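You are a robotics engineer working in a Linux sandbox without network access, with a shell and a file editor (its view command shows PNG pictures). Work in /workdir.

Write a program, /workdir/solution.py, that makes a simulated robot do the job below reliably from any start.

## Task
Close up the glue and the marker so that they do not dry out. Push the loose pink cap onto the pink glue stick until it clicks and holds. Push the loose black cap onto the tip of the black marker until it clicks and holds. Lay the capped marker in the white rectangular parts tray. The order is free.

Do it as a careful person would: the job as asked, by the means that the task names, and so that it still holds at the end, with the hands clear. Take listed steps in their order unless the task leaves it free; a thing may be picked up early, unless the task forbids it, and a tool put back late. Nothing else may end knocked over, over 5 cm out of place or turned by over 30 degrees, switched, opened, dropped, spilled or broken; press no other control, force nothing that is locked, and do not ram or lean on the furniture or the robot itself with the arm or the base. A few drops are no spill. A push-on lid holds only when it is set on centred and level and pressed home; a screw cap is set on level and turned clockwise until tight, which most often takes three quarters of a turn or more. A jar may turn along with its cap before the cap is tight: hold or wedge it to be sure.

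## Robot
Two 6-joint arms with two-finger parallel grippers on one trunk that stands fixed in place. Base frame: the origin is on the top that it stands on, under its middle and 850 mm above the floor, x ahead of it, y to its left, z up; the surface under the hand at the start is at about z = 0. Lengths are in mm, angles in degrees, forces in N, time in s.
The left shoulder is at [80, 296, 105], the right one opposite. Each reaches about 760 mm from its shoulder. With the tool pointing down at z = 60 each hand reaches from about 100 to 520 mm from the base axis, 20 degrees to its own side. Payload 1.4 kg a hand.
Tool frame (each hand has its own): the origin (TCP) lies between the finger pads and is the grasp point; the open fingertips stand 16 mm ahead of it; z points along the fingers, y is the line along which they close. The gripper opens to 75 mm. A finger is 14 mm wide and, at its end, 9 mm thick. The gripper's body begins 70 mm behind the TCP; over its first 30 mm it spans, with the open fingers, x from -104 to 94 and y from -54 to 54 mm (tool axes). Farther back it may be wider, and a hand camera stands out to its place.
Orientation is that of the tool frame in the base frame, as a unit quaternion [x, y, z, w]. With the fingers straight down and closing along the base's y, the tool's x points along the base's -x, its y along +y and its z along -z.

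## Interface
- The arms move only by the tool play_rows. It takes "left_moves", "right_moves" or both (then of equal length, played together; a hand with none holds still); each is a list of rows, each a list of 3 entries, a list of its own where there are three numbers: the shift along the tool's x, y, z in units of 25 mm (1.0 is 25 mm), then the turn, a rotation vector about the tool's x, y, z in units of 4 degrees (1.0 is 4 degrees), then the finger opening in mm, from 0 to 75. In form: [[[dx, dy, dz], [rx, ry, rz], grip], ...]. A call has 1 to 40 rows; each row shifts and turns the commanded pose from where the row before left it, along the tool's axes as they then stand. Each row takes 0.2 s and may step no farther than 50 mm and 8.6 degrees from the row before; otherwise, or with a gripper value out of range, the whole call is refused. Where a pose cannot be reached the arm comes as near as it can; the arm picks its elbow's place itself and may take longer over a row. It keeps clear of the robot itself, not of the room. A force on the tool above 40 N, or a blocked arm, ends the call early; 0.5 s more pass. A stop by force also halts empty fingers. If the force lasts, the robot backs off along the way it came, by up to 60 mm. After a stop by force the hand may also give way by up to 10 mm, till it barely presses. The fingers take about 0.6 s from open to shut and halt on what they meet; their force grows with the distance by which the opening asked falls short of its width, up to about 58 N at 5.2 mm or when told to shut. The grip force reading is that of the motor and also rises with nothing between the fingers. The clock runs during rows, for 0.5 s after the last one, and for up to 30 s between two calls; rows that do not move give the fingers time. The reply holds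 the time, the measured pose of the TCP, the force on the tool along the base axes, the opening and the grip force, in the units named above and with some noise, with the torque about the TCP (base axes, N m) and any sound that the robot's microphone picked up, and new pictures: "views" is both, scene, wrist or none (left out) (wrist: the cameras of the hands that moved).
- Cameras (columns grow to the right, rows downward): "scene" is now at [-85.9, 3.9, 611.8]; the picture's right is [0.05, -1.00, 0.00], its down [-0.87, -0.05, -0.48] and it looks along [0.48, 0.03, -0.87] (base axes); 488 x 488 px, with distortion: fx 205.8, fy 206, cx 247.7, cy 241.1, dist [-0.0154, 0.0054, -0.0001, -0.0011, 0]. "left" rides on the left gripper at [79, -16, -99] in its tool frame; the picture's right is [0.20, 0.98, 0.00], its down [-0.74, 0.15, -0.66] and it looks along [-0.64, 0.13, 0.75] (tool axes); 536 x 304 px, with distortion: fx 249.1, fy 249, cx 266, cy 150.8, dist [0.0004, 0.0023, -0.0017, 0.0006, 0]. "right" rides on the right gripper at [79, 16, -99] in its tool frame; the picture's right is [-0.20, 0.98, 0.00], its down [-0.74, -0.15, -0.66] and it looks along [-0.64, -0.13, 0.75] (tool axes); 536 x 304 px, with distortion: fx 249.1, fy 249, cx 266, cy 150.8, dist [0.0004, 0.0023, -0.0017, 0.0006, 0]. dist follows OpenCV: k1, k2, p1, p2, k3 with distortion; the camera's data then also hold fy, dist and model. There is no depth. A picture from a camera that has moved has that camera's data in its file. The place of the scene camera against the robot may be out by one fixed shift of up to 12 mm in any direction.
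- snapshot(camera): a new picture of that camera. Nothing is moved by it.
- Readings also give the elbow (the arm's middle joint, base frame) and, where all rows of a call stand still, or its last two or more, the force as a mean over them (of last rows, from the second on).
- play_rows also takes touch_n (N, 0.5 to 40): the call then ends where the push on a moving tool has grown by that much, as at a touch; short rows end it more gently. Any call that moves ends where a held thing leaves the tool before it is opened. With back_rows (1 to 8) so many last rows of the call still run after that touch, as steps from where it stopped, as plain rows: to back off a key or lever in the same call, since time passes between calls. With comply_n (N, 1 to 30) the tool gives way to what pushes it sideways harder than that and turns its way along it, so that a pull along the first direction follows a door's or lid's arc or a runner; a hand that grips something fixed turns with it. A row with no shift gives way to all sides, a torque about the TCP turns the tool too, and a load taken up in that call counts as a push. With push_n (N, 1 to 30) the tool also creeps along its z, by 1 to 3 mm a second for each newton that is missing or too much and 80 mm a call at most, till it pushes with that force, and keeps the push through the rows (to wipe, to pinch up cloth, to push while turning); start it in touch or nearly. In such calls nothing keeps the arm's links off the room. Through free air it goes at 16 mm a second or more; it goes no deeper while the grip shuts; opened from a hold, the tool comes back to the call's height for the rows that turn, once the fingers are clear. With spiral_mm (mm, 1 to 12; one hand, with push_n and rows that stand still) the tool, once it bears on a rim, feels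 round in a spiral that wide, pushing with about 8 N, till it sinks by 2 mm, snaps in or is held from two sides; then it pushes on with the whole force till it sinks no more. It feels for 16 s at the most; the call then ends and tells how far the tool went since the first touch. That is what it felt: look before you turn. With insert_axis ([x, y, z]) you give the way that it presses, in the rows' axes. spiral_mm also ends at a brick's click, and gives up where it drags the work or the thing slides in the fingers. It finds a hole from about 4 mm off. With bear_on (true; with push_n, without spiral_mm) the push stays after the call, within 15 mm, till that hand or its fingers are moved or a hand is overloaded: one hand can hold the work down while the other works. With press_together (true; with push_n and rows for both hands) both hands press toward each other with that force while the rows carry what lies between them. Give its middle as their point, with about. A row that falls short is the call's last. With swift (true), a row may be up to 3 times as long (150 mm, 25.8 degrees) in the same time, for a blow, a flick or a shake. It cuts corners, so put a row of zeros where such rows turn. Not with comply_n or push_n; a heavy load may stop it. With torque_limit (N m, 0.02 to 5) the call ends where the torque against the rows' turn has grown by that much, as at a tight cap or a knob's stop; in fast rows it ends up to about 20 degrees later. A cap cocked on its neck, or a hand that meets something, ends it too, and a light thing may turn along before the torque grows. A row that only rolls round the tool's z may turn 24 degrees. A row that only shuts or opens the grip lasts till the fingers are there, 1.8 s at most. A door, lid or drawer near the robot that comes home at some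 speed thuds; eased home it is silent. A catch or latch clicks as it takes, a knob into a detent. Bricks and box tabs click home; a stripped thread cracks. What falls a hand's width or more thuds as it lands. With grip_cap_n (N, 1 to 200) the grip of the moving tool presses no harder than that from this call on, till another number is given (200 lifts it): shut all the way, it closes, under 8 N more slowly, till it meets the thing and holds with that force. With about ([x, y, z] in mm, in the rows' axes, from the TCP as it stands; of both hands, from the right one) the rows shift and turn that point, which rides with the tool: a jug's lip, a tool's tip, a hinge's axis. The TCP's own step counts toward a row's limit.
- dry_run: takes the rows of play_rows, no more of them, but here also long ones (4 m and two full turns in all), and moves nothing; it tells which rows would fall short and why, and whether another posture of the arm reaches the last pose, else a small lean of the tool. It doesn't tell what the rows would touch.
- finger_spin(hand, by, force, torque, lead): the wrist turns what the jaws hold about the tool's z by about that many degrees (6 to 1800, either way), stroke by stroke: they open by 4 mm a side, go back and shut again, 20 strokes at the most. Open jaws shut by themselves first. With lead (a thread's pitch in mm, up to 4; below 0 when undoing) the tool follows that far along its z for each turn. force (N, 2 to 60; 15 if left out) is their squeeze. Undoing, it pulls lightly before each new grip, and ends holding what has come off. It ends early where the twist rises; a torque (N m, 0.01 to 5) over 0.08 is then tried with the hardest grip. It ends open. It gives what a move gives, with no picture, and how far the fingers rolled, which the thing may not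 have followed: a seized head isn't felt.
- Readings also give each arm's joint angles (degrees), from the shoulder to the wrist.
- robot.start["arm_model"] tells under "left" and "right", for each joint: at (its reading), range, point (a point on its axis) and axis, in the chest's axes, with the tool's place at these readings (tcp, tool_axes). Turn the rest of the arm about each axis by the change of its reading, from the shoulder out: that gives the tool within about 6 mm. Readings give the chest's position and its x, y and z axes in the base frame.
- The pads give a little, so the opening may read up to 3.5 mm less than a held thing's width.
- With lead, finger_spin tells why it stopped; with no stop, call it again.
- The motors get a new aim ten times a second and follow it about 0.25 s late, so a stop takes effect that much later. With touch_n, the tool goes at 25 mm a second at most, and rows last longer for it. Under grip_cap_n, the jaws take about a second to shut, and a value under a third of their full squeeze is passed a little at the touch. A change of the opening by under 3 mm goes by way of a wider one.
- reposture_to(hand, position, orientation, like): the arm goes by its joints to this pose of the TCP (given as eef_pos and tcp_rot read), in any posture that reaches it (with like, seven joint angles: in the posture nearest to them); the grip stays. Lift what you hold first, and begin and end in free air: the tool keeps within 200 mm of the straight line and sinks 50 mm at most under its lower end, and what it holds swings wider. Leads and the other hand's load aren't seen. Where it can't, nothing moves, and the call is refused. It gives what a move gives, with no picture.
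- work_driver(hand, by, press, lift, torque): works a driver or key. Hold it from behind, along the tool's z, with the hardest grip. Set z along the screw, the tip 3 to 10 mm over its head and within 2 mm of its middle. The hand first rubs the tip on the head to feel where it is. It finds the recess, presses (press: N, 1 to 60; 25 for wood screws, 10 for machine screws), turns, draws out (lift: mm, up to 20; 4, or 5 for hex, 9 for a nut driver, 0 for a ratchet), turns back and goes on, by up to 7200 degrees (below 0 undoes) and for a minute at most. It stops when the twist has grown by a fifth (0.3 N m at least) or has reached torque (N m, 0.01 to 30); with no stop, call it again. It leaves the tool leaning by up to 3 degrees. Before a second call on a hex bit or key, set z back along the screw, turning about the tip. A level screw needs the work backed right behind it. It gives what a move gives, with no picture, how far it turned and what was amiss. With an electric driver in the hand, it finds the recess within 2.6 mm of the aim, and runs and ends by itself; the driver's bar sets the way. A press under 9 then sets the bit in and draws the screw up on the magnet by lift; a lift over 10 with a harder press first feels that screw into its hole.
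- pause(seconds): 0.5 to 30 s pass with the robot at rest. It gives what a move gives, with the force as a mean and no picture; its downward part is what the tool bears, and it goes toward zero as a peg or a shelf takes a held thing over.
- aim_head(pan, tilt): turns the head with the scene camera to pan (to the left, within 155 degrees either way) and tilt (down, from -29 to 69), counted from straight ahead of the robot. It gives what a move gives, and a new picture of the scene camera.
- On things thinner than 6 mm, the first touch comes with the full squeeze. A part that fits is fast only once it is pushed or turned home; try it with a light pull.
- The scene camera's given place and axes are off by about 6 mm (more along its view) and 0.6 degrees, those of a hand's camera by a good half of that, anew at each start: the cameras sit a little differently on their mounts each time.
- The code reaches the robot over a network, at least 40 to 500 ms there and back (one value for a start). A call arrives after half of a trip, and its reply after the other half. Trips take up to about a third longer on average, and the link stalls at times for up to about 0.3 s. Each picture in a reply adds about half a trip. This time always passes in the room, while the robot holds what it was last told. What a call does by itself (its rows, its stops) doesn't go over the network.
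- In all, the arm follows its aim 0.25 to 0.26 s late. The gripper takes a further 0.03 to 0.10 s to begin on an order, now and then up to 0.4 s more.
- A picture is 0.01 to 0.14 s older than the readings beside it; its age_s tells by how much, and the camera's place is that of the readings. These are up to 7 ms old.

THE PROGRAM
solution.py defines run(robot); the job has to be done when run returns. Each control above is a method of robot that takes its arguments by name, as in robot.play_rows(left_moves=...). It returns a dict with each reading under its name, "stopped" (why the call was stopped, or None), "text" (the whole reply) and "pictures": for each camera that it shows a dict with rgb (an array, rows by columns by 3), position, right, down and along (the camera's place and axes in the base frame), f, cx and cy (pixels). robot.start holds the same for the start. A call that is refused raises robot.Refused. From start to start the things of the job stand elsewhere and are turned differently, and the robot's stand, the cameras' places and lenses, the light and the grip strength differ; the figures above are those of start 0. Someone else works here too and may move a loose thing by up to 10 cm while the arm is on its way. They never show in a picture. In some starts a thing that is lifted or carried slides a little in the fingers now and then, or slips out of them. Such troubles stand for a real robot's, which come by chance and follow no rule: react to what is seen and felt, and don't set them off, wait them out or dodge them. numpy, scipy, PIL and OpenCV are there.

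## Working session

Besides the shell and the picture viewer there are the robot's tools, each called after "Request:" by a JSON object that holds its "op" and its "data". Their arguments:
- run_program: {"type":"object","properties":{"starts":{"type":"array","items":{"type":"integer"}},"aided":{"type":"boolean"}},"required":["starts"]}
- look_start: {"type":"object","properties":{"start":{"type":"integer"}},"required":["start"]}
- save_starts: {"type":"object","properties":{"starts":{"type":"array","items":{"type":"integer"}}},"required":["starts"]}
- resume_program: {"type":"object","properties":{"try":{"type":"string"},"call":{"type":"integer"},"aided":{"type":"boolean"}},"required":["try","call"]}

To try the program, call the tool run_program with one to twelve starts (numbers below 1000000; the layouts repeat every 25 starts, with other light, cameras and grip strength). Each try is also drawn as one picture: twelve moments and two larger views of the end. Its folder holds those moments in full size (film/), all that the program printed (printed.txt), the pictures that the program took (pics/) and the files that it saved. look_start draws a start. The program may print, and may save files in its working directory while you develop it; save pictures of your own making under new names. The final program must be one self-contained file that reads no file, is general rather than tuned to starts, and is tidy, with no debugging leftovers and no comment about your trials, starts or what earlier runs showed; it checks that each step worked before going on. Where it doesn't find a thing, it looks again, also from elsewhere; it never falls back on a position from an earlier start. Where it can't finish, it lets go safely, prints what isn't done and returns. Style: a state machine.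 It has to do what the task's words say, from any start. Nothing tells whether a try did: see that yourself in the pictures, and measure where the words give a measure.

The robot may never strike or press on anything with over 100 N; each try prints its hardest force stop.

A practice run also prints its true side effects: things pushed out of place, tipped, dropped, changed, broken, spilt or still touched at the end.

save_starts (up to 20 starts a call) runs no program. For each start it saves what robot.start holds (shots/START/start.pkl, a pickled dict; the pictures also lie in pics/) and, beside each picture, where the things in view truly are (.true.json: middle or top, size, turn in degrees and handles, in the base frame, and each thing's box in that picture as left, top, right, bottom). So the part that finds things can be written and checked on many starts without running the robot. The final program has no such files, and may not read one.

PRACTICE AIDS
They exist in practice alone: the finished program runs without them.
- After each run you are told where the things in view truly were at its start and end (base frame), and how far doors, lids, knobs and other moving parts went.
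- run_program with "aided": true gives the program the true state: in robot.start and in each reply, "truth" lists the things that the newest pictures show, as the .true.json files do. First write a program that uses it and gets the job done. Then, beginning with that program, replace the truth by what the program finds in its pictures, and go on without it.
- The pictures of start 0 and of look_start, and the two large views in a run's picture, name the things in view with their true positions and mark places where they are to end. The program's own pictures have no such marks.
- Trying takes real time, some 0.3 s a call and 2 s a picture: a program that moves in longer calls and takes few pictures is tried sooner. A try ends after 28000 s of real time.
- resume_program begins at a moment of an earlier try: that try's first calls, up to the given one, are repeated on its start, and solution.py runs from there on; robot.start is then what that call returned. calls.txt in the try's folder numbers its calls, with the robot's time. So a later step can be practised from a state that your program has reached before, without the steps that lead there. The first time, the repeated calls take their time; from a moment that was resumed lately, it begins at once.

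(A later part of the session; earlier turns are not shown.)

Request:
{"op": "run_program", "data": {"starts": [65,66,67,68,69,70,71,72,73,74,77,78], "aided": true}}

```text
start 65: the program ran to its end; ended at 279 s after 169 calls; force stops 0; side effects: none; picture: runs/029_start65/film.png
truly, at the start (base frame, mm): glue stick middle [348.0, -103.0, 44.0], turned -15.0 degrees; marker middle [290.0, 129.0, 8.0], turned 0.0 degrees; piece tray top [517.0, 140.0, 4.0], turned 30.0 degrees; coffee spoon middle [445.0, 343.0, 93.0], turned -111.0 degrees; marker cap middle [320.0, 191.0, 18.0], turned -90.0 degrees; suction tool middle [525.0, -358.0, 60.0], turned -152.0 degrees; cup lid middle [457.0, 390.0, 120.0], turned -100.0 degrees; lid stopper middle [438.0, 398.0, 132.0], turned to 0.0 degrees (shut 0.0, open 80.0); stepped puzzle piece middle [411.0, -162.0, 3.0], turned -174.0 degrees; cup middle [452.0, 382.0, 76.0], turned -100.0 degrees; cup pallet middle [250.0, -355.0, 25.0], turned -90.0 degrees; puzzle tray middle [517.0, 140.0, 6.0], turned 30.0 degrees; lid stopper middle [555.0, 379.0, 132.0], turned to 0.0 degrees (shut 0.0, open 80.0); puzzle tile middle [435.0, -109.0, 3.0], turned -84.0 degrees; glue cap middle [270.0, -140.0, 19.0], turned -90.0 degrees; cup lid middle [570.0, 393.0, 120.0], turned -54.0 degrees
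truly, at the end (base frame, mm): glue stick middle [349.0, -102.0, 44.0], turned -15.0 degrees; marker middle [522.0, 136.0, 12.0], turned 91.0 degrees; piece tray top [517.0, 140.0, 4.0], turned 30.0 degrees; cup pallet middle [250.0, -355.0, 25.0], turned -90.0 degrees; lid stopper middle [438.0, 398.0, 132.0], turned to 0.0 degrees (shut 0.0, open 80.0); coffee spoon middle [445.0, 343.0, 93.0], turned -111.0 degrees; cup lid middle [457.0, 390.0, 120.0], turned -100.0 degrees; cup middle [452.0, 382.0, 76.0], turned -100.0 degrees; glue cap middle [349.0, -102.0, 85.0], turned -10.0 degrees; cup lid middle [451.0, 494.0, 120.0], turned 141.0 degrees; lid stopper middle [460.0, 513.0, 132.0], turned to 0.0 degrees (shut 0.0, open 80.0); stepped puzzle piece middle [411.0, -162.0, 3.0], turned -174.0 degrees; suction tool middle [525.0, -358.0, 60.0], turned -152.0 degrees; lid stopper middle [555.0, 379.0, 132.0], turned to 0.0 degrees (shut 0.0, open 80.0); cup pallet middle [510.0, 444.0, 26.0], turned -90.0 degrees; cup lid middle [570.0, 393.0, 120.0], turned -54.0 degrees
truly, parts that move: lid stopper turns from 0 (shut) to 80 (open) degrees: 0 at the start, 0 to 0 on the way, 0 at the end; lid stopper turns from 0 (shut) to 80 (open) degrees: 0 at the start, 0 to 0 on the way, 0 at the end; lid stopper turns from 0 (shut) to 80 (open) degrees: 0 at the start, 0 to 0 on the way, 0 at the end; lid stopper turns from 0 (shut) to 80 (open) degrees: 0 at the start, 0 to 0 on the way, 0 at the end
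end DONE t279

start 66: the program ran to its end; ended at 285 s after 202 calls; force stops 0; side effects: none; picture: runs/029_start66/film.png
truly, at the start (base frame, mm): glue stick middle [167.0, -6.0, 44.0], turned 172.0 degrees; marker middle [290.0, 179.0, 8.0], turned 0.0 degrees; piece tray top [501.0, 246.0, 4.0], turned 61.0 degrees; coffee spoon middle [445.0, 393.0, 93.0], turned -111.0 degrees; suction tool middle [525.0, -308.0, 60.0], turned -152.0 degrees; marker cap middle [320.0, 241.0, 18.0], turned -90.0 degrees; cup lid middle [457.0, 440.0, 120.0], turned -100.0 degrees; lid stopper middle [438.0, 448.0, 132.0], turned to 0.0 degrees (shut 0.0, open 80.0); cup middle [452.0, 432.0, 76.0], turned -100.0 degrees; puzzle tray middle [501.0, 246.0, 6.0], turned 61.0 degrees; cup pallet middle [250.0, -305.0, 25.0], turned -90.0 degrees; lid stopper middle [555.0, 429.0, 132.0], turned to 0.0 degrees (shut 0.0, open 80.0); cup lid middle [570.0, 443.0, 120.0], turned -54.0 degrees; stepped puzzle piece middle [411.0, -112.0, 3.0], turned -174.0 degrees; cup pallet middle [510.0, 494.0, 26.0], turned -90.0 degrees; cup lid middle [451.0, 544.0, 120.0], turned 141.0 degrees
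truly, at the end (base frame, mm): glue stick middle [167.0, -5.0, 44.0], turned 172.0 degrees; marker middle [504.0, 258.0, 12.0], turned -57.0 degrees; piece tray top [499.0, 249.0, 4.0], turned 61.0 degrees; cup pallet middle [250.0, -305.0, 25.0], turned -90.0 degrees; coffee spoon middle [445.0, 393.0, 93.0], turned -111.0 degrees; lid stopper middle [438.0, 448.0, 132.0], turned to 0.0 degrees (shut 0.0, open 80.0); cup lid middle [457.0, 440.0, 120.0], turned -100.0 degrees; cup middle [452.0, 432.0, 76.0], turned -100.0 degrees; marker cap middle [460.0, 230.0, 11.0], turned -57.0 degrees; cup lid middle [451.0, 544.0, 120.0], turned 141.0 degrees; suction tool middle [525.0, -308.0, 60.0], turned -152.0 degrees; lid stopper middle [460.0, 563.0, 132.0], turned to 0.0 degrees (shut 0.0, open 80.0); puzzle tray middle [499.0, 249.0, 6.0], turned 61.0 degrees; stepped puzzle piece middle [411.0, -112.0, 3.0], turned -174.0 degrees; glue cap middle [167.0, -5.0, 85.0], turned -54.0 degrees; lid stopper middle [555.0, 429.0, 132.0], turned to 0.0 degrees (shut 0.0, open 80.0)
truly, parts that move: lid stopper turns from 0 (shut) to 80 (open) degrees: 0 at the start, 0 to 0 on the way, 0 at the end; lid stopper turns from 0 (shut) to 80 (open) degrees: 0 at the start, 0 to 0 on the way, 0 at the end; lid stopper turns from 0 (shut) to 80 (open) degrees: 0 at the start, 0 to 0 on the way, 0 at the end; lid stopper turns from 0 (shut) to 80 (open) degrees: 0 at the start, 0 to 0 on the way, 0 at the end
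end DONE t284

start 67: the program ran to its end; ended at 289 s after 209 calls; force stops 0; side effects: none; picture: runs/029_start67/film.png
truly, at the start (base frame, mm): glue stick middle [345.0, 61.0, 44.0], turned -18.0 degrees; marker middle [290.0, 129.0, 8.0], turned 0.0 degrees; piece tray top [452.0, 220.0, 6.0], turned -33.0 degrees; coffee spoon middle [445.0, 343.0, 93.0], turned -111.0 degrees; lid stopper middle [438.0, 398.0, 132.0], turned to 0.0 degrees (shut 0.0, open 80.0); cup lid middle [457.0, 390.0, 120.0], turned -100.0 degrees; cup middle [452.0, 382.0, 76.0], turned -100.0 degrees; suction tool middle [525.0, -358.0, 60.0], turned -152.0 degrees; puzzle tray middle [452.0, 220.0, 8.0], turned -33.0 degrees; marker cap middle [320.0, 191.0, 18.0], turned -90.0 degrees; stepped puzzle piece middle [411.0, -162.0, 3.0], turned -174.0 degrees; cup pallet middle [250.0, -355.0, 25.0], turned -90.0 degrees; cup lid middle [570.0, 393.0, 120.0], turned -54.0 degrees; cup middle [573.0, 384.0, 76.0], turned -54.0 degrees; cup lid middle [451.0, 494.0, 120.0], turned 141.0 degrees; coffee spoon middle [596.0, 352.0, 93.0], turned -67.0 degrees
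truly, at the end (base frame, mm): glue stick middle [345.0, 61.0, 44.0], turned -18.0 degrees; marker middle [452.0, 211.0, 16.0], turned 33.0 degrees; piece tray top [452.0, 220.0, 6.0], turned -33.0 degrees; cup pallet middle [250.0, -355.0, 25.0], turned -90.0 degrees; lid stopper middle [438.0, 398.0, 132.0], turned to 0.0 degrees (shut 0.0, open 80.0); coffee spoon middle [445.0, 343.0, 93.0], turned -111.0 degrees; cup lid middle [457.0, 390.0, 120.0], turned -100.0 degrees; cup middle [452.0, 382.0, 76.0], turned -100.0 degrees; marker cap middle [427.0, 257.0, 17.0], turned -137.0 degrees; cup lid middle [451.0, 494.0, 120.0], turned 141.0 degrees; stepped puzzle piece middle [411.0, -162.0, 3.0], turned -174.0 degrees; lid stopper middle [460.0, 513.0, 132.0], turned to 0.0 degrees (shut 0.0, open 80.0); glue cap middle [345.0, 61.0, 85.0], turned -9.0 degrees; puzzle tray middle [452.0, 220.0, 8.0], turned -33.0 degrees; suction tool middle [525.0, -358.0, 60.0], turned -152.0 degrees; lid stopper middle [555.0, 379.0, 132.0], turned to 0.0 degrees (shut 0.0, open 80.0)
truly, parts that move: lid stopper turns from 0 (shut) to 80 (open) degrees: 0 at the start, 0 to 0 on the way, 0 at the end; lid stopper turns from 0 (shut) to 80 (open) degrees: 0 at the start, 0 to 0 on the way, 0 at the end; lid stopper turns from 0 (shut) to 80 (open) degrees: 0 at the start, 0 to 0 on the way, 0 at the end; lid stopper turns from 0 (shut) to 80 (open) degrees: 0 at the start, 0 to 0 on the way, 0 at the end
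end DONE t289

start 68: the program ran to its end; ended at 248 s after 164 calls; force stops 0; side effects: none; picture: runs/029_start68/film.png
truly, at the start (base frame, mm): glue stick middle [202.0, -58.0, 44.0], turned -109.0 degrees; marker middle [290.0, 129.0, 8.0], turned 0.0 degrees; piece tray top [557.0, 170.0, 6.0], turned 81.0 degrees; coffee spoon middle [445.0, 343.0, 93.0], turned -111.0 degrees; marker cap middle [320.0, 191.0, 18.0], turned -90.0 degrees; suction tool middle [525.0, -358.0, 60.0], turned -152.0 degrees; cup lid middle [457.0, 390.0, 120.0], turned -100.0 degrees; stepped puzzle piece middle [411.0, -162.0, 3.0], turned -174.0 degrees; lid stopper middle [438.0, 398.0, 132.0], turned to 0.0 degrees (shut 0.0, open 80.0); cup pallet middle [250.0, -355.0, 25.0], turned -90.0 degrees; cup middle [452.0, 382.0, 76.0], turned -100.0 degrees; puzzle tray middle [557.0, 170.0, 8.0], turned 81.0 degrees; glue cap middle [270.0, -140.0, 19.0], turned -90.0 degrees; puzzle tile middle [435.0, -109.0, 3.0], turned -84.0 degrees; lid stopper middle [555.0, 379.0, 132.0], turned to 0.0 degrees (shut 0.0, open 80.0); cup lid middle [570.0, 393.0, 120.0], turned -54.0 degrees
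truly, at the end (base frame, mm): glue stick middle [203.0, -57.0, 44.0], turned -109.0 degrees; marker middle [548.0, 181.0, 13.0], turned -36.0 degrees; piece tray top [557.0, 170.0, 6.0], turned 81.0 degrees; cup pallet middle [250.0, -355.0, 25.0], turned -90.0 degrees; coffee spoon middle [445.0, 343.0, 93.0], turned -111.0 degrees; lid stopper middle [438.0, 398.0, 132.0], turned to 0.0 degrees (shut 0.0, open 80.0); cup lid middle [457.0, 390.0, 120.0], turned -100.0 degrees; cup middle [452.0, 382.0, 76.0], turned -100.0 degrees; cup lid middle [451.0, 494.0, 120.0], turned 141.0 degrees; glue cap middle [203.0, -57.0, 85.0], turned -57.0 degrees; lid stopper middle [460.0, 513.0, 132.0], turned to 0.0 degrees (shut 0.0, open 80.0); stepped puzzle piece middle [411.0, -162.0, 3.0], turned -174.0 degrees; suction tool middle [525.0, -358.0, 60.0], turned -152.0 degrees; lid stopper middle [555.0, 379.0, 132.0], turned to 0.0 degrees (shut 0.0, open 80.0); cup pallet middle [510.0, 444.0, 26.0], turned -90.0 degrees; cup lid middle [570.0, 393.0, 120.0], turned -54.0 degrees
truly, parts that move: lid stopper turns from 0 (shut) to 80 (open) degrees: 0 at the start, 0 to 0 on the way, 0 at the end; lid stopper turns from 0 (shut) to 80 (open) degrees: 0 at the start, 0 to 0 on the way, 0 at the end; lid stopper turns from 0 (shut) to 80 (open) degrees: 0 at the start, 0 to 0 on the way, 0 at the end; lid stopper turns from 0 (shut) to 80 (open) degrees: 0 at the start, 0 to 0 on the way, 0 at the end
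end DONE t248

start 69: the program ran to its end; ended at 292 s after 192 calls; force stops 0; side effects: none; picture: runs/029_start69/film.png
truly, at the start (base frame, mm): glue stick middle [309.0, -183.0, 44.0], turned 3.0 degrees; marker middle [290.0, 129.0, 8.0], turned 0.0 degrees; piece tray top [407.0, 51.0, 6.0], turned -138.0 degrees; coffee spoon middle [445.0, 343.0, 93.0], turned -111.0 degrees; marker cap middle [320.0, 191.0, 18.0], turned -90.0 degrees; suction tool middle [525.0, -358.0, 60.0], turned -152.0 degrees; cup lid middle [457.0, 390.0, 120.0], turned -100.0 degrees; stepped puzzle piece middle [411.0, -162.0, 3.0], turned -174.0 degrees; lid stopper middle [438.0, 398.0, 132.0], turned to 0.0 degrees (shut 0.0, open 80.0); cup pallet middle [250.0, -355.0, 25.0], turned -90.0 degrees; cup middle [452.0, 382.0, 76.0], turned -100.0 degrees; puzzle tray middle [407.0, 51.0, 8.0], turned -138.0 degrees; lid stopper middle [555.0, 379.0, 132.0], turned to 0.0 degrees (shut 0.0, open 80.0); puzzle tile middle [435.0, -109.0, 3.0], turned -84.0 degrees; glue cap middle [270.0, -140.0, 19.0], turned -90.0 degrees; coffee spoon middle [596.0, 352.0, 93.0], turned -67.0 degrees
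truly, at the end (base frame, mm): glue stick middle [311.0, -182.0, 44.0], turned 2.0 degrees; marker middle [399.0, 42.0, 14.0], turned -16.0 degrees; piece tray top [407.0, 51.0, 6.0], turned -138.0 degrees; cup pallet middle [250.0, -355.0, 25.0], turned -90.0 degrees; glue cap middle [311.0, -182.0, 85.0], turned -30.0 degrees; coffee spoon middle [445.0, 343.0, 93.0], turned -111.0 degrees; lid stopper middle [438.0, 398.0, 132.0], turned to 0.0 degrees (shut 0.0, open 80.0); cup lid middle [457.0, 390.0, 120.0], turned -100.0 degrees; cup middle [452.0, 382.0, 76.0], turned -100.0 degrees; cup lid middle [451.0, 494.0, 120.0], turned 141.0 degrees; lid stopper middle [460.0, 513.0, 132.0], turned to 0.0 degrees (shut 0.0, open 80.0); stepped puzzle piece middle [411.0, -162.0, 3.0], turned -174.0 degrees; suction tool middle [525.0, -358.0, 60.0], turned -152.0 degrees; lid stopper middle [555.0, 379.0, 132.0], turned to 0.0 degrees (shut 0.0, open 80.0); marker cap middle [414.0, 92.0, 14.0], turned 165.0 degrees; cup pallet middle [510.0, 444.0, 26.0], turned -90.0 degrees
truly, parts that move: lid stopper turns from 0 (shut) to 80 (open) degrees: 0 at the start, 0 to 0 on the way, 0 at the end; lid stopper turns from 0 (shut) to 80 (open) degrees: 0 at the start, 0 to 0 on the way, 0 at the end; lid stopper turns from 0 (shut) to 80 (open) degrees: 0 at the start, 0 to 0 on the way, 0 at the end; lid stopper turns from 0 (shut) to 80 (open) degrees: 0 at the start, 0 to 0 on the way, 0 at the end
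end DONE t292

start 70: the program ran to its end; ended at 418 s after 282 calls; force stops 0; side effects: none; picture: runs/029_start70/film.png
truly, at the start (base frame, mm): glue stick middle [279.0, -244.0, 44.0], turned -14.0 degrees; marker middle [290.0, 79.0, 8.0], turned 0.0 degrees; piece tray top [539.0, 11.0, 4.0], turned 80.0 degrees; coffee spoon middle [445.0, 293.0, 93.0], turned -111.0 degrees; lid stopper middle [438.0, 348.0, 132.0], turned to 0.0 degrees (shut 0.0, open 80.0); cup lid middle [457.0, 340.0, 120.0], turned -100.0 degrees; cup middle [452.0, 332.0, 76.0], turned -100.0 degrees; stepped puzzle piece middle [411.0, -212.0, 3.0], turned -174.0 degrees; cup lid middle [451.0, 444.0, 120.0], turned 141.0 degrees; lid stopper middle [555.0, 329.0, 132.0], turned to 0.0 degrees (shut 0.0, open 80.0); cup middle [446.0, 452.0, 76.0], turned 141.0 degrees; lid stopper middle [460.0, 463.0, 132.0], turned to 0.0 degrees (shut 0.0, open 80.0); cup lid middle [570.0, 343.0, 120.0], turned -54.0 degrees; suction tool middle [525.0, -408.0, 60.0], turned -152.0 degrees; coffee spoon middle [416.0, 477.0, 93.0], turned 128.0 degrees; cup pallet middle [510.0, 394.0, 26.0], turned -90.0 degrees
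truly, at the end (base frame, mm): glue stick middle [280.0, -244.0, 44.0], turned -13.0 degrees; marker middle [543.0, 0.0, 13.0], turned 135.0 degrees; piece tray top [538.0, 12.0, 4.0], turned 80.0 degrees; glue cap middle [280.0, -244.0, 85.0], turned -145.0 degrees; cup pallet middle [250.0, -405.0, 25.0], turned -90.0 degrees; lid stopper middle [438.0, 348.0, 132.0], turned to 0.0 degrees (shut 0.0, open 80.0); coffee spoon middle [445.0, 293.0, 93.0], turned -111.0 degrees; cup lid middle [457.0, 340.0, 120.0], turned -100.0 degrees; cup middle [452.0, 332.0, 76.0], turned -100.0 degrees; cup lid middle [451.0, 444.0, 120.0], turned 141.0 degrees; lid stopper middle [460.0, 463.0, 132.0], turned to 0.0 degrees (shut 0.0, open 80.0); cup middle [446.0, 452.0, 76.0], turned 141.0 degrees; stepped puzzle piece middle [411.0, -212.0, 3.0], turned -174.0 degrees; puzzle tile middle [435.0, -159.0, 3.0], turned -84.0 degrees; suction tool middle [525.0, -408.0, 60.0], turned -152.0 degrees; L-shaped puzzle piece middle [399.0, -114.0, 3.0], turned -172.0 degrees
truly, parts that move: lid stopper turns from 0 (shut) to 80 (open) degrees: 0 at the start, 0 to 0 on the way, 0 at the end; lid stopper turns from 0 (shut) to 80 (open) degrees: 0 at the start, 0 to 0 on the way, 0 at the end; lid stopper turns from 0 (shut) to 80 (open) degrees: 0 at the start, 0 to 0 on the way, 0 at the end; lid stopper turns from 0 (shut) to 80 (open) degrees: 0 at the start, 0 to 0 on the way, 0 at the end
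end DONE t417

start 71: the program ran to its end; ended at 270 s after 169 calls; force stops 0; side effects: none; picture: runs/029_start71/film.png
truly, at the start (base frame, mm): glue stick middle [238.0, 4.0, 44.0], turned -104.0 degrees; marker middle [290.0, 129.0, 8.0], turned 0.0 degrees; piece tray top [488.0, 0.0, 4.0], turned 98.0 degrees; coffee spoon middle [445.0, 343.0, 93.0], turned -111.0 degrees; marker cap middle [320.0, 191.0, 18.0], turned -90.0 degrees; suction tool middle [525.0, -358.0, 60.0], turned -152.0 degrees; cup lid middle [457.0, 390.0, 120.0], turned -100.0 degrees; stepped puzzle piece middle [411.0, -162.0, 3.0], turned -174.0 degrees; lid stopper middle [438.0, 398.0, 132.0], turned to 0.0 degrees (shut 0.0, open 80.0); cup pallet middle [250.0, -355.0, 25.0], turned -90.0 degrees; cup middle [452.0, 382.0, 76.0], turned -100.0 degrees; puzzle tile middle [435.0, -109.0, 3.0], turned -84.0 degrees; glue cap middle [270.0, -140.0, 19.0], turned -90.0 degrees; lid stopper middle [555.0, 379.0, 132.0], turned to 0.0 degrees (shut 0.0, open 80.0); cup lid middle [570.0, 393.0, 120.0], turned -54.0 degrees; cup middle [573.0, 384.0, 76.0], turned -54.0 degrees
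truly, at the end (base frame, mm): glue stick middle [238.0, 5.0, 44.0], turned -104.0 degrees; marker middle [483.0, -6.0, 12.0], turned -21.0 degrees; piece tray top [488.0, 0.0, 4.0], turned 98.0 degrees; cup pallet middle [250.0, -355.0, 25.0], turned -90.0 degrees; lid stopper middle [438.0, 398.0, 132.0], turned to 0.0 degrees (shut 0.0, open 80.0); coffee spoon middle [445.0, 343.0, 93.0], turned -111.0 degrees; cup lid middle [457.0, 390.0, 120.0], turned -100.0 degrees; cup middle [452.0, 382.0, 76.0], turned -100.0 degrees; cup lid middle [451.0, 494.0, 120.0], turned 141.0 degrees; lid stopper middle [460.0, 513.0, 132.0], turned to 0.0 degrees (shut 0.0, open 80.0); stepped puzzle piece middle [411.0, -162.0, 3.0], turned -174.0 degrees; suction tool middle [525.0, -358.0, 60.0], turned -152.0 degrees; glue cap middle [238.0, 5.0, 85.0], turned -22.0 degrees; lid stopper middle [555.0, 379.0, 132.0], turned to 0.0 degrees (shut 0.0, open 80.0); cup pallet middle [510.0, 444.0, 26.0], turned -90.0 degrees; cup lid middle [570.0, 393.0, 120.0], turned -54.0 degrees
truly, parts that move: lid stopper turns from 0 (shut) to 80 (open) degrees: 0 at the start, 0 to 0 on the way, 0 at the end; lid stopper turns from 0 (shut) to 80 (open) degrees: 0 at the start, 0 to 0 on the way, 0 at the end; lid stopper turns from 0 (shut) to 80 (open) degrees: 0 at the start, 0 to 0 on the way, 0 at the end; lid stopper turns from 0 (shut) to 80 (open) degrees: 0 at the start, 0 to 0 on the way, 0 at the end
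end DONE t269

start 72: the program ran to its end; ended at 1025 s after 446 calls; force stops 0; side effects: none; picture: runs/029_start72/film.png
truly, at the start (base frame, mm): glue stick middle [188.0, -102.0, 44.0], turned -154.0 degrees; marker middle [290.0, 129.0, 8.0], turned 0.0 degrees; piece tray top [572.0, 156.0, 6.0], turned -17.0 degrees; coffee spoon middle [445.0, 343.0, 93.0], turned -111.0 degrees; marker cap middle [320.0, 191.0, 18.0], turned -90.0 degrees; suction tool middle [525.0, -358.0, 60.0], turned -152.0 degrees; stepped puzzle piece middle [411.0, -162.0, 3.0], turned -174.0 degrees; cup lid middle [457.0, 390.0, 120.0], turned -100.0 degrees; lid stopper middle [438.0, 398.0, 132.0], turned to 0.0 degrees (shut 0.0, open 80.0); cup pallet middle [250.0, -355.0, 25.0], turned -90.0 degrees; cup middle [452.0, 382.0, 76.0], turned -100.0 degrees; puzzle tile middle [435.0, -109.0, 3.0], turned -84.0 degrees; glue cap middle [270.0, -140.0, 19.0], turned -90.0 degrees; lid stopper middle [555.0, 379.0, 132.0], turned to 0.0 degrees (shut 0.0, open 80.0); puzzle tray middle [572.0, 156.0, 8.0], turned -17.0 degrees; cup lid middle [570.0, 393.0, 120.0], turned -54.0 degrees
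truly, at the end (base frame, mm): glue stick middle [188.0, -100.0, 44.0], turned -155.0 degrees; marker middle [574.0, 164.0, 14.0], turned 32.0 degrees; piece tray top [571.0, 157.0, 6.0], turned -17.0 degrees; cup pallet middle [250.0, -355.0, 25.0], turned -90.0 degrees; coffee spoon middle [445.0, 343.0, 93.0], turned -111.0 degrees; lid stopper middle [438.0, 398.0, 132.0], turned to 0.0 degrees (shut 0.0, open 80.0); cup lid middle [457.0, 390.0, 120.0], turned -100.0 degrees; glue cap middle [188.0, -100.0, 85.0], turned -12.0 degrees; cup middle [452.0, 382.0, 76.0], turned -100.0 degrees; cup lid middle [451.0, 494.0, 120.0], turned 141.0 degrees; lid stopper middle [460.0, 513.0, 132.0], turned to 0.0 degrees (shut 0.0, open 80.0); stepped puzzle piece middle [411.0, -162.0, 3.0], turned -174.0 degrees; suction tool middle [525.0, -358.0, 60.0], turned -152.0 degrees; lid stopper middle [555.0, 379.0, 132.0], turned to 0.0 degrees (shut 0.0, open 80.0); cup pallet middle [510.0, 444.0, 26.0], turned -90.0 degrees; cup lid middle [570.0, 393.0, 120.0], turned -54.0 degrees
truly, parts that move: lid stopper turns from 0 (shut) to 80 (open) degrees: 0 at the start, 0 to 0 on the way, 0 at the end; lid stopper turns from 0 (shut) to 80 (open) degrees: 0 at the start, 0 to 0 on the way, 0 at the end; lid stopper turns from 0 (shut) to 80 (open) degrees: 0 at the start, 0 to 0 on the way, 0 at the end; lid stopper turns from 0 (shut) to 80 (open) degrees: 0 at the start, 0 to 0 on the way, 0 at the end
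MEET: a move ended early (stopped in row 8 (r | RECOVER: the pink cap is not in the right han | CHOOSE: the pink cap is nowhere to be seen | SET_DOWN: the pink cap is not in the right ha | end DONE t1024

start 73: the program ran to its end; ended at 612 s after 248 calls; force stops 0; side effects: none; picture: runs/029_start73/film.png
truly, at the start (base frame, mm): glue stick middle [340.0, -129.0, 44.0], turned -68.0 degrees; marker middle [290.0, 129.0, 8.0], turned 0.0 degrees; piece tray top [546.0, 95.0, 6.0], turned -76.0 degrees; coffee spoon middle [445.0, 343.0, 93.0], turned -111.0 degrees; marker cap middle [320.0, 191.0, 18.0], turned -90.0 degrees; suction tool middle [525.0, -358.0, 60.0], turned -152.0 degrees; cup lid middle [457.0, 390.0, 120.0], turned -100.0 degrees; lid stopper middle [438.0, 398.0, 132.0], turned to 0.0 degrees (shut 0.0, open 80.0); stepped puzzle piece middle [411.0, -162.0, 3.0], turned -174.0 degrees; cup middle [452.0, 382.0, 76.0], turned -100.0 degrees; cup pallet middle [250.0, -355.0, 25.0], turned -90.0 degrees; lid stopper middle [555.0, 379.0, 132.0], turned to 0.0 degrees (shut 0.0, open 80.0); glue cap middle [270.0, -140.0, 19.0], turned -90.0 degrees; puzzle tile middle [435.0, -109.0, 3.0], turned -84.0 degrees; puzzle tray middle [546.0, 95.0, 8.0], turned -76.0 degrees; coffee spoon middle [596.0, 352.0, 93.0], turned -67.0 degrees
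truly, at the end (base frame, mm): glue stick middle [341.0, -128.0, 44.0], turned -68.0 degrees; marker middle [551.0, 89.0, 14.0], turned 43.0 degrees; piece tray top [547.0, 95.0, 6.0], turned -76.0 degrees; cup pallet middle [250.0, -355.0, 25.0], turned -90.0 degrees; lid stopper middle [438.0, 398.0, 132.0], turned to 0.0 degrees (shut 0.0, open 80.0); coffee spoon middle [445.0, 343.0, 93.0], turned -111.0 degrees; cup lid middle [457.0, 390.0, 120.0], turned -100.0 degrees; glue cap middle [341.0, -128.0, 85.0], turned -24.0 degrees; cup middle [452.0, 382.0, 76.0], turned -100.0 degrees; cup lid middle [451.0, 494.0, 120.0], turned 141.0 degrees; lid stopper middle [460.0, 513.0, 132.0], turned to 0.0 degrees (shut 0.0, open 80.0); stepped puzzle piece middle [411.0, -162.0, 3.0], turned -174.0 degrees; suction tool middle [525.0, -358.0, 60.0], turned -152.0 degrees; lid stopper middle [555.0, 379.0, 132.0], turned to 0.0 degrees (shut 0.0, open 80.0); cup pallet middle [510.0, 444.0, 26.0], turned -90.0 degrees; cup lid middle [570.0, 393.0, 120.0], turned -54.0 degrees
truly, parts that move: lid stopper turns from 0 (shut) to 80 (open) degrees: 0 at the start, 0 to 0 on the way, 0 at the end; lid stopper turns from 0 (shut) to 80 (open) degrees: 0 at the start, 0 to 0 on the way, 0 at the end; lid stopper turns from 0 (shut) to 80 (open) degrees: 0 at the start, 0 to 0 on the way, 0 at the end; lid stopper turns from 0 (shut) to 80 (open) degrees: 0 at the start, 0 to 0 on the way, 0 at the end
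PICK: the marker is not where it was expected | MEET: a move ended early (stopped in row 26 ( | RECOVER: the marker is not in the left hand | end DONE t611

start 74: the program ran to its end; ended at 321 s after 169 calls; force stops 0; side effects: none; picture: runs/029_start74/film.png
truly, at the start (base frame, mm): glue stick middle [187.0, 53.0, 44.0], turned 140.0 degrees; marker middle [290.0, 129.0, 8.0], turned 0.0 degrees; piece tray top [572.0, 108.0, 6.0], turned -31.0 degrees; coffee spoon middle [445.0, 343.0, 93.0], turned -111.0 degrees; marker cap middle [320.0, 191.0, 18.0], turned -90.0 degrees; suction tool middle [525.0, -358.0, 60.0], turned -152.0 degrees; cup lid middle [457.0, 390.0, 120.0], turned -100.0 degrees; stepped puzzle piece middle [411.0, -162.0, 3.0], turned -174.0 degrees; lid stopper middle [438.0, 398.0, 132.0], turned to 0.0 degrees (shut 0.0, open 80.0); cup middle [452.0, 382.0, 76.0], turned -100.0 degrees; cup pallet middle [250.0, -355.0, 25.0], turned -90.0 degrees; lid stopper middle [555.0, 379.0, 132.0], turned to 0.0 degrees (shut 0.0, open 80.0); puzzle tile middle [435.0, -109.0, 3.0], turned -84.0 degrees; glue cap middle [270.0, -140.0, 19.0], turned -90.0 degrees; coffee spoon middle [596.0, 352.0, 93.0], turned -67.0 degrees; cup lid middle [570.0, 393.0, 120.0], turned -54.0 degrees
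truly, at the end (base frame, mm): glue stick middle [188.0, 55.0, 44.0], turned 140.0 degrees; marker middle [579.0, 109.0, 15.0], turned -87.0 degrees; piece tray top [572.0, 111.0, 6.0], turned -31.0 degrees; cup pallet middle [250.0, -355.0, 25.0], turned -90.0 degrees; lid stopper middle [438.0, 398.0, 132.0], turned to 0.0 degrees (shut 0.0, open 80.0); coffee spoon middle [445.0, 343.0, 93.0], turned -111.0 degrees; cup lid middle [457.0, 390.0, 120.0], turned -100.0 degrees; cup middle [452.0, 382.0, 76.0], turned -100.0 degrees; glue cap middle [188.0, 55.0, 85.0], turned -33.0 degrees; cup lid middle [451.0, 494.0, 120.0], turned 141.0 degrees; stepped puzzle piece middle [411.0, -162.0, 3.0], turned -174.0 degrees; lid stopper middle [460.0, 513.0, 132.0], turned to 0.0 degrees (shut 0.0, open 80.0); cup middle [446.0, 502.0, 76.0], turned 141.0 degrees; suction tool middle [525.0, -358.0, 60.0], turned -152.0 degrees; lid stopper middle [555.0, 379.0, 132.0], turned to 0.0 degrees (shut 0.0, open 80.0); cup pallet middle [510.0, 444.0, 26.0], turned -90.0 degrees
truly, parts that move: lid stopper turns from 0 (shut) to 80 (open) degrees: 0 at the start, 0 to 0 on the way, 0 at the end; lid stopper turns from 0 (shut) to 80 (open) degrees: 0 at the start, 0 to 0 on the way, 0 at the end; lid stopper turns from 0 (shut) to 80 (open) degrees: 0 at the start, 0 to 0 on the way, 0 at the end; lid stopper turns from 0 (shut) to 80 (open) degrees: 0 at the start, 0 to 0 on the way, 0 at the end
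PICK: the marker is not where it was expected | end DONE t320

start 77: the program ran to its end; ended at 482 s after 263 calls; force stops 0; side effects: cup tipped; cup was pushed out of place; picture: runs/029_start77/film.png
truly, at the start (base frame, mm): glue stick middle [291.0, 39.0, 44.0], turned 74.0 degrees; marker middle [290.0, 129.0, 8.0], turned 0.0 degrees; piece tray top [497.0, 194.0, 4.0], turned -6.0 degrees; marker cap middle [320.0, 191.0, 18.0], turned -90.0 degrees; coffee spoon middle [445.0, 343.0, 93.0], turned -111.0 degrees; suction tool middle [525.0, -358.0, 60.0], turned -152.0 degrees; puzzle tray middle [497.0, 194.0, 6.0], turned -6.0 degrees; cup lid middle [457.0, 390.0, 120.0], turned -100.0 degrees; stepped puzzle piece middle [411.0, -162.0, 3.0], turned -174.0 degrees; lid stopper middle [438.0, 398.0, 132.0], turned to 0.0 degrees (shut 0.0, open 80.0); cup middle [452.0, 382.0, 76.0], turned -100.0 degrees; cup pallet middle [250.0, -355.0, 25.0], turned -90.0 degrees; puzzle tile middle [435.0, -109.0, 3.0], turned -84.0 degrees; lid stopper middle [555.0, 379.0, 132.0], turned to 0.0 degrees (shut 0.0, open 80.0); glue cap middle [270.0, -140.0, 19.0], turned -90.0 degrees; coffee spoon middle [596.0, 352.0, 93.0], turned -67.0 degrees
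truly, at the end (base frame, mm): glue stick middle [291.0, 40.0, 44.0], turned 74.0 degrees; marker middle [502.0, 193.0, 12.0], turned -131.0 degrees; piece tray top [495.0, 192.0, 4.0], turned -7.0 degrees; cup pallet middle [250.0, -355.0, 25.0], turned -90.0 degrees; cup middle [468.0, 370.0, 75.0], turned -26.0 degrees; cup lid middle [451.0, 495.0, 120.0], turned 141.0 degrees; stepped puzzle piece middle [411.0, -162.0, 3.0], turned -174.0 degrees; lid stopper middle [460.0, 514.0, 132.0], turned to 0.0 degrees (shut 0.0, open 80.0); cup lid middle [511.0, 374.0, 89.0], turned -26.0 degrees; glue cap middle [291.0, 40.0, 85.0], turned -37.0 degrees; marker cap middle [463.0, 227.0, 11.0], turned -131.0 degrees; suction tool middle [525.0, -358.0, 60.0], turned -152.0 degrees; lid stopper middle [555.0, 384.0, 132.0], turned to 0.0 degrees (shut 0.0, open 80.0); cup pallet middle [510.0, 445.0, 26.0], turned -90.0 degrees; puzzle tile middle [435.0, -109.0, 3.0], turned -84.0 degrees; puzzle tray middle [495.0, 192.0, 6.0], turned -7.0 degrees
truly, parts that move: lid stopper turns from 0 (shut) to 80 (open) degrees: 0 at the start, 0 to 0 on the way, 0 at the end; lid stopper turns from 0 (shut) to 80 (open) degrees: 0 at the start, 0 to 0 on the way, 0 at the end; lid stopper turns from 0 (shut) to 80 (open) degrees: 0 at the start, 0 to 0 on the way, 0 at the end; lid stopper turns from 0 (shut) to 80 (open) degrees: 0 at the start, 0 to 0.2 on the way, 0 at the end; lid stopper turns from 0 (shut) to 80 (open) degrees: 0 at the start, 0 to 0 on the way, 0 at the end; lid stopper turns from 0 (shut) to 80 (open) degrees: 0 at the start, 0 to 0 on the way, 0 at the end; lid stopper turns from 0 (shut) to 80 (open) degrees: 0 at the start, 0 to 0 on the way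, 0 at the end; lid stopper turns from 0 (shut) to 80 (open) degrees: 0 at the start, 0 to 0 on the way, 0 at the end
MEET: a move ended early (stopped in row 9 (l | RECOVER: the marker is not in the left hand | end DONE t481

start 78: the program ran to its end; ended at 1109 s after 313 calls; force stops 1, the hardest at 54 N; side effects: glue stick tipped; glue stick was pushed out of place; picture: runs/029_start78/film.png
truly, at the start (base frame, mm): glue stick middle [282.0, -82.0, 44.0], turned 154.0 degrees; marker middle [290.0, 79.0, 8.0], turned 0.0 degrees; piece tray top [541.0, 150.0, 4.0], turned 26.0 degrees; cup lid middle [457.0, 340.0, 120.0], turned -100.0 degrees; lid stopper middle [438.0, 348.0, 132.0], turned to 0.0 degrees (shut 0.0, open 80.0); cup middle [452.0, 332.0, 76.0], turned -100.0 degrees; stepped puzzle piece middle [411.0, -212.0, 3.0], turned -174.0 degrees; marker cap middle [320.0, 141.0, 18.0], turned -90.0 degrees; suction tool middle [525.0, -408.0, 60.0], turned -152.0 degrees; puzzle tile middle [435.0, -159.0, 3.0], turned -84.0 degrees; glue cap middle [270.0, -190.0, 19.0], turned -90.0 degrees; lid stopper middle [555.0, 329.0, 132.0], turned to 0.0 degrees (shut 0.0, open 80.0); cup pallet middle [250.0, -405.0, 25.0], turned -90.0 degrees; puzzle tray middle [541.0, 150.0, 6.0], turned 26.0 degrees; cup lid middle [570.0, 343.0, 120.0], turned -54.0 degrees; L-shaped puzzle piece middle [399.0, -114.0, 3.0], turned -172.0 degrees
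truly, at the end (base frame, mm): glue stick middle [209.0, -7.0, 13.0], turned -92.0 degrees; marker middle [540.0, 148.0, 12.0], turned 88.0 degrees; piece tray top [541.0, 150.0, 4.0], turned 26.0 degrees; cup pallet middle [250.0, -405.0, 25.0], turned -90.0 degrees; coffee spoon middle [445.0, 293.0, 93.0], turned -111.0 degrees; lid stopper middle [438.0, 348.0, 132.0], turned to 0.0 degrees (shut 0.0, open 80.0); cup lid middle [457.0, 340.0, 120.0], turned -100.0 degrees; cup middle [452.0, 332.0, 76.0], turned -100.0 degrees; marker cap middle [487.0, 151.0, 11.0], turned -92.0 degrees; puzzle tray middle [541.0, 150.0, 6.0], turned 26.0 degrees; L-shaped puzzle piece middle [399.0, -114.0, 3.0], turned -172.0 degrees; cup lid middle [451.0, 444.0, 120.0], turned 141.0 degrees; lid stopper middle [555.0, 329.0, 132.0], turned to 0.0 degrees (shut 0.0, open 80.0); coffee spoon middle [416.0, 477.0, 93.0], turned 128.0 degrees; cup middle [446.0, 452.0, 76.0], turned 141.0 degrees; glue cap middle [270.0, -190.0, 19.0], turned -90.0 degrees
truly, parts that move: lid stopper turns from 0 (shut) to 80 (open) degrees: 0 at the start, 0 to 0 on the way, 0 at the end; lid stopper turns from 0 (shut) to 80 (open) degrees: 0 at the start, 0 to 0 on the way, 0 at the end; lid stopper turns from 0 (shut) to 80 (open) degrees: 0 at the start, 0 to 0 on the way, 0 at the end; lid stopper turns from 0 (shut) to 80 (open) degrees: 0 at the start, 0 to 0 on the way, 0 at the end
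n the left | PICK: a move ended early (stopped in row 4 (r | PICK: the capped marker is not where it was e | CHOOSE: the glue stick is nowhere to be seen | CHOOSE: the glue stick is nowhere to be seen | CHOOSE: the glue stick is nowhere to be seen | CHOOSE: the glue stick is nowhere to be seen | CHOOSE: the glue stick is nowhere to be seen | Not done: the pink cap is not on the glue sti | end TIME
```

```bash
cd /workdir/dev; python tr.py 029 77 | cut -c1-220 | head -120
```

```text
PREPARE <s bc0.92(333,189) pc0.92(284,-145) gs0.77(300,36) mk0.69(302,126 ax-0.0,1.0)> | plan 0.63 mk l s103 | plan 1.0 bc r s29
PICK #4 | plan 1.0 bc r s30
PICK #9
MEET | plan 0.77 [([295.,-28.,96.]),([205.,-31.,162.])] [30,105] | ! 93.7 row 9 (left hand): the held thing left the tool; the commanded pose is no | !! a move ended early (row 9 (left hand): the held thing left the tool
PICK #14
SET_DOWN | plan 0.94 [270. 203. 25.] tilt 91.0 s96 RECOVER <s mk0.97(299,197 ax-1.0,0.3)> | plan 0.94 mk l s92
PICK #18
MEET | plan 1.0 [([239.,137.,88.]),([135.,129.,145.])] [30,93] #21 SLIDE_ON #32 PRESS | ! 304.6 [snap] #33
LAY | plan 0.9 [495. 193. 27.] | spare 3.9 #41 | plan 1.0 pc r s26
PICK #48
MEET | plan 1.0 [([197.,71.,140.]),([298.,33.,163.])] [29] #49 SLIDE_ON #57 PRESS | ! 463.1 [snap] #58 RECOVER <s CG0.95(306,36) CM0.86(516,196 ax-0.8,0.7)> | end DONE t481
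```

View /workdir/runs/029_start77/film.png

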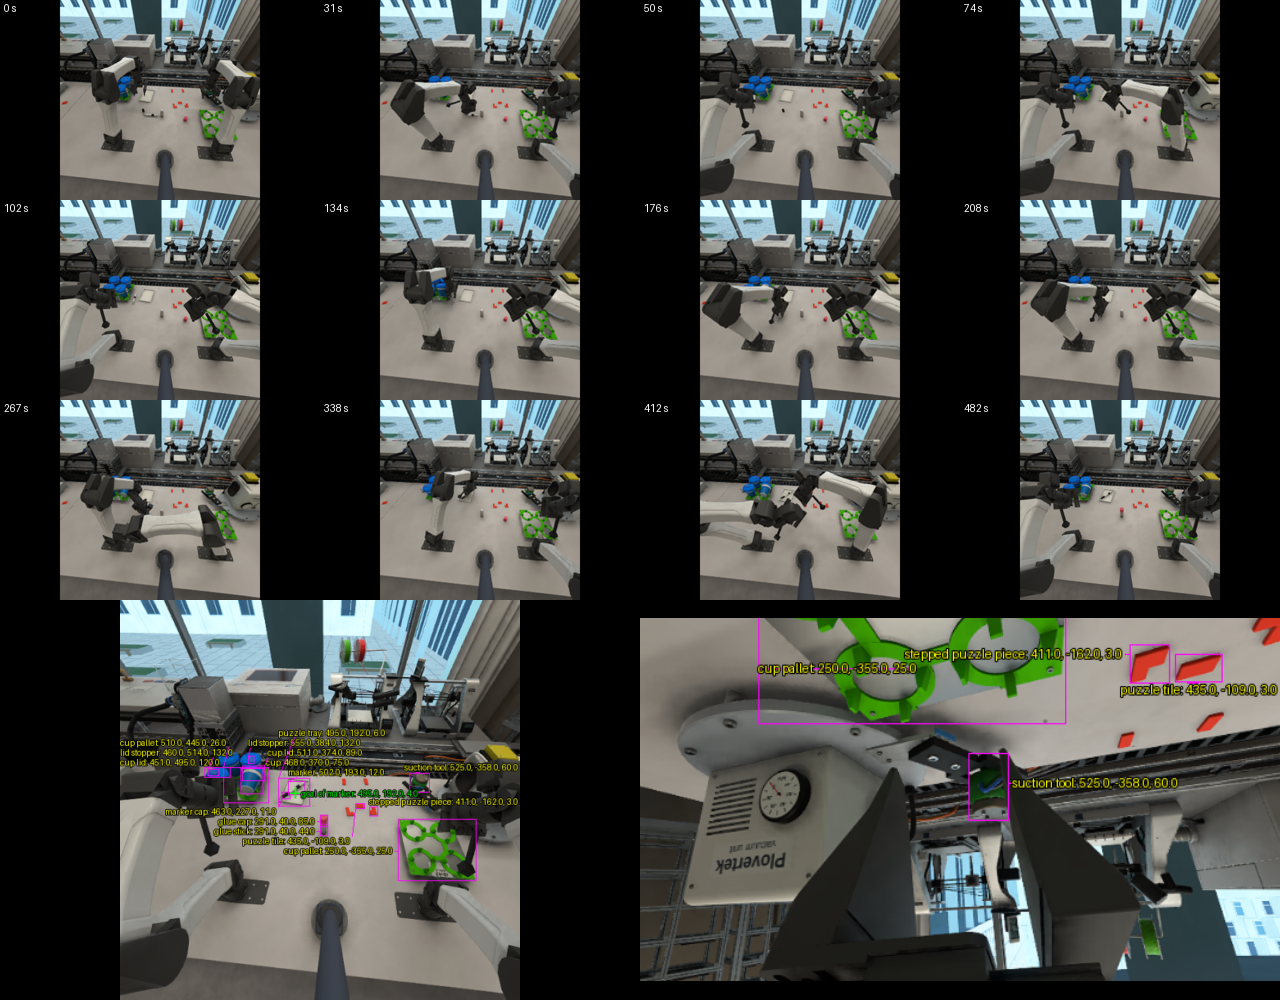

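```bash
cd /workdir/dev; sed -n 1,200p ../runs/029_start77/trace.txt | cut -c1-230 | sed -n '/^MEET/,/^SET_DOWN/p' | head -40; cat lg.py; ls ../runs/029_start77/film ../runs/029_start77/pics | head -60
```

```text
MEET
  plan 0.77 [array([295., -28.,  96.]), array([205., -31., 162.])] [30, 105]
  ! 93.7 stopped in row 9 (left hand): the held thing left the tool; the commanded pose is now the measured one ['heard: thud, thud']
MEET: a move ended early (stopped in row 9 (left hand): the held thing left the tool; the commanded pose is now the measured one)
RECOVER
RECOVER: the marker is not in the left hand
RECOVER
SURVEY
  found scene [('tray', 1.09, [507.0, 189.0, 6.0], [0.0, 0.0, 1.0]), ('pink cap', 1.03, [283.0, -144.0, 18.0], [0.0, 0.0, 1.0]), ('glue stick', 0.87, [300.0, 36.0, 44.0], [0.0, 0.0, 1.0]), ('marker', 0.58, [453.0, 298.0, 8.0], [-1
  found scene [('tray', 1.09, [507.0, 189.0, 6.0], [0.0, 0.0, 1.0]), ('pink cap', 1.03, [283.0, -144.0, 18.0], [0.0, 0.0, 1.0]), ('glue stick', 0.88, [300.0, 36.0, 44.0], [0.0, 0.0, 1.0]), ('marker', 0.69, [453.0, 298.0, 8.0], [-1
CHOOSE
  plan -0.01 marker l s90
  anyhow 0.06 marker l s99
PICK
  fit 10 ['marker'] 30 l0:0.78/158 l[ 9.5 -1.9  6.2 -0.1  0.9 -0.1] 2.7s
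  fit 11 ['marker'] 7 l0:0.82/153 l[ 8.2 -3.5  0.9 -0.5 -0.6 -0.1] 1.6s
  fit 12 ['marker'] 4 l0:0.76/155 l[ 8.  -2.3 -0.7 -0.  -0.8 -0. ] 0.5s
  fit 13 ['marker'] 4 l0:0.76/155 l[ 6.5 -1.5 -0.7 -0.  -0.6 -0. ] 0.7s
  lower 0.1 -0.2
  lower 1.5 0.6
  fit 14 ['marker'] 6 l0:0.88/106 l[ 0.  0. -0. -0.  0.  0.] 0.9s
SET_DOWN
MEET
  plan 1.0 [array([239., 137.,  88.]), array([135., 129., 145.])] [30, 93]
  fit 19 ['black cap', 'marker'] 45 l1:0.83/101 r0:1.00/38 r1:0.92/81 l0:0.00/0 l[-8.7  6.4  3.  -0.  -0.5 -0.1] r[ 8.7 -6.4 -3.  -0.5  0.6 -0.7] 9.3s
  mouth [144.8  18.7   4.4]
  fit 20 ['black cap', 'marker'] 20 l1:0.85/104 r0:0.97/38 r1:0.90/79 l0:0.00/0 l[-9.1  6.5 -0.   0.3 -1.6  0.3] r[ 9.1 -6.5  0.  -0.7  1.1 -0.9] 6.5s
  mouth [145.9   7.3   2.9]
  fit 21 ['black cap', 'marker'] 20 l1:0.86/105 r0:1.00/37 r1:0.92/85 l0:1.00/17 l[-8.9  4.5  3.5  0.9  1.2  1.1] r[ 8.9 -4.5 -3.5 -1.  -0.9 -1.5] 8.2s
  mouth [128.7   8.6   8.3]
SLIDE_ON
  fit 22 ['black cap', 'marker'] 4 l1:0.85/104 r0:1.00/36 r1:0.89/78 l0:1.00/11 l[-8.2  5.4  4.4  0.1  1.1  1.4] r[ 8.2 -5.4 -4.4 -0.4 -0.7 -1.9] 2.5s
  mouth [130.3   3.6   0.7]
  fit 23 ['black cap', 'marker'] 12 l1:0.84/103 r0:1.00/36 r1:0.89/78 l0:1.00/11 l[-8.3  5.4  4.4  0.1  1.1  1.3] r[ 8.3 -5.4 -4.4 -0.4 -0.7 -1.9] 2.6s
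  mouth [130.3   3.5   0.8]
  fit 24 ['black cap', 'marker'] 4 l1:0.85/104 r0:1.00/37 r1:0.96/85 l0:1.00/12 l[-8.3  5.5  4.2  0.8  1.6  1.2] r[ 8.3 -5.5 -4.2 -1.1 -1.3 -1.8] 1.2s
  mouth [131.1   0.4   0.5]
  fit 25 ['black cap', 'marker'] 4 l1:0.83/102 r0:0.95/35 r1:0.92/80 l0:1.00/21 l[-8.   5.5  5.   0.6  1.6  1.3] r[ 8.  -5.5 -5.  -0.9 -1.1 -1.8] 1.4s
  mouth [122.4   1.3   0.3]
  creep 122.1 1.3
# python lg.py RUN_startS hand t0 t1
from tools import *
L=pickle.load(open(glob.glob(f'/workdir/runs/{sys.argv[1]}')[0]+'/log.pkl','rb')); h=sys.argv[2]
for r,c,hs in L:
    if float(sys.argv[3])<=r['time_s']<=float(sys.argv[4]) and h in hs:
        T=tool_of(r,h); print(r['time_s'],T[:3,3].round(1),'cmd-',(c[h][:3,3]-T[:3,3]).round(1),'F',r[h+'_wrist_force'],'op',r[h+'_opening'],'z',T[:3,2].round(2),r.get('heard',''))
../runs/029_start77/film:
00_0s.png
01_31s.png
02_50s.png
03_74s.png
04_102s.png
05_134s.png
06_176s.png
07_208s.png
08_267s.png
09_338s.png
10_412s.png
11_482s.png

../runs/029_start77/pics:
000_left.json
000_left.png
000_right.json
000_right.png
000_scene.json
000_scene.png
002_left.json
002_left.png
003_right.json
003_right.png
005_left.json
005_left.png
007_right.json
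007_right.png
009_scene.json
009_scene.png
012_left.json
012_left.png
017_left.json
017_left.png
020_left.json
020_left.png
024_left.json
024_left.png
030_left.json
030_left.png
034_right.json
034_right.png
039_right.json
039_right.png
044_right.json
044_right.png
049_right.json
049_right.png
055_right.json
055_right.png
063_scene.json
063_scene.png
064_scene.json
064_scene.png
067_left.json
067_left.png
072_left.json
072_left.png
077_left.json
```

```bash
cd /workdir/dev; python tr.py 029 78 | cut -c1-400 | head -60
```

```text
PREPARE <s pc1.03(263,-192) bc1.00(314,139) gs0.83(273,-83) mk0.72(282,78 ax0.0,1.0)> | plan 0.93 mk l s93 | plan 1.0 bc r s29
PICK #3 | plan 1.0 bc r s29
PICK #7
MEET | plan 0.87 [([260.,-5.,90.]),([171.,-18.,158.])] [32,93] #9 SLIDE_ON #17 PRESS | ! 118.7 [snap] #18
LAY | plan 0.87 [514. 141. 27.] | ! 140.4 row 11 (left hand): the held thing left the tool; the commanded pose is  | !! a move ended early (row 11 (left hand): the held thing left the tool; the com RECOVER | !! CM is not in the left hand RECOVER <s CM0.78(292,-55 ax-1.0,-0.3)> <s> <s> <s> <l> <r> | plan 0.02 CM l s105 | plan 0.02 CM r s105 | anyhow 0.06 CM l s94 | anyhow 0.06 CM r s94
PICK | ! 246.2 row 4 (right hand): the force on the tool passed its limit at 54 N (the  | !! a move ended early (row 4 (right hand): the force on the tool passed its limi #19 RECOVER <s> <s> <s> <s> <l> <r> | plan 0.03 CM l s103 | plan -0.15 CM r s127 | anyhow 0.06 CM l s95 | anyhow -0.22 CM r s127
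PICK | !! CM is not where it was expected #26 RECOVER <s CM0.92(290,146 ax-1.0,0.0)> <s> <s> <s> <l gs0.59(347,109 ax0.9,-0.5)> <r> | plan 0.06 CM l s103 | plan 0.0 CM r s118 | anyhow 0.07 CM l s97 | anyhow -0.04 CM r s-113
PICK #30
SET_DOWN | plan 1.0 [247. -17. 21.] tilt 92.0 s97 RECOVER <s CM0.95(236,-25 ax0.4,0.9)> <s> <s> <s> <l> <r> | plan 1.0 CM l s104
PICK #34
LAY | plan 0.91 [519. 151. 26.] | spare 5.5 #37 | plan -4.08 gs l s94 | plan 1.0 pc r s27 | plan -2.03 gs r s84 | plan 1.0 pc l s27 | anyhow 0.61 gs l s-85 | anyhow -1.95 gs r s-74
PICK #41
SET_DOWN | plan 0.96 [211. 2. 34.] tilt 108.0 s-85 RECOVER <s CM0.83(531,146 ax-1.0,0.1)> <s> <s> <s> <l> <r> | !! gs is nowhere to be seen RECOVER <s> <s> <s> <s> <l> <r> | !! gs is nowhere to be seen RECOVER <s> <s> <s> <s> <l> <r> | !! gs is nowhere to be seen RECOVER <s> <s> <s> <s> <l> <r> | !! gs is nowhere to be seen RECOVER <s> <s> <s> <s> <l> <r> | !! gs is nowhere to be seen
GIVE_UP | Not done: pc is not on gs. <s> <s> <s> | end TIME
```

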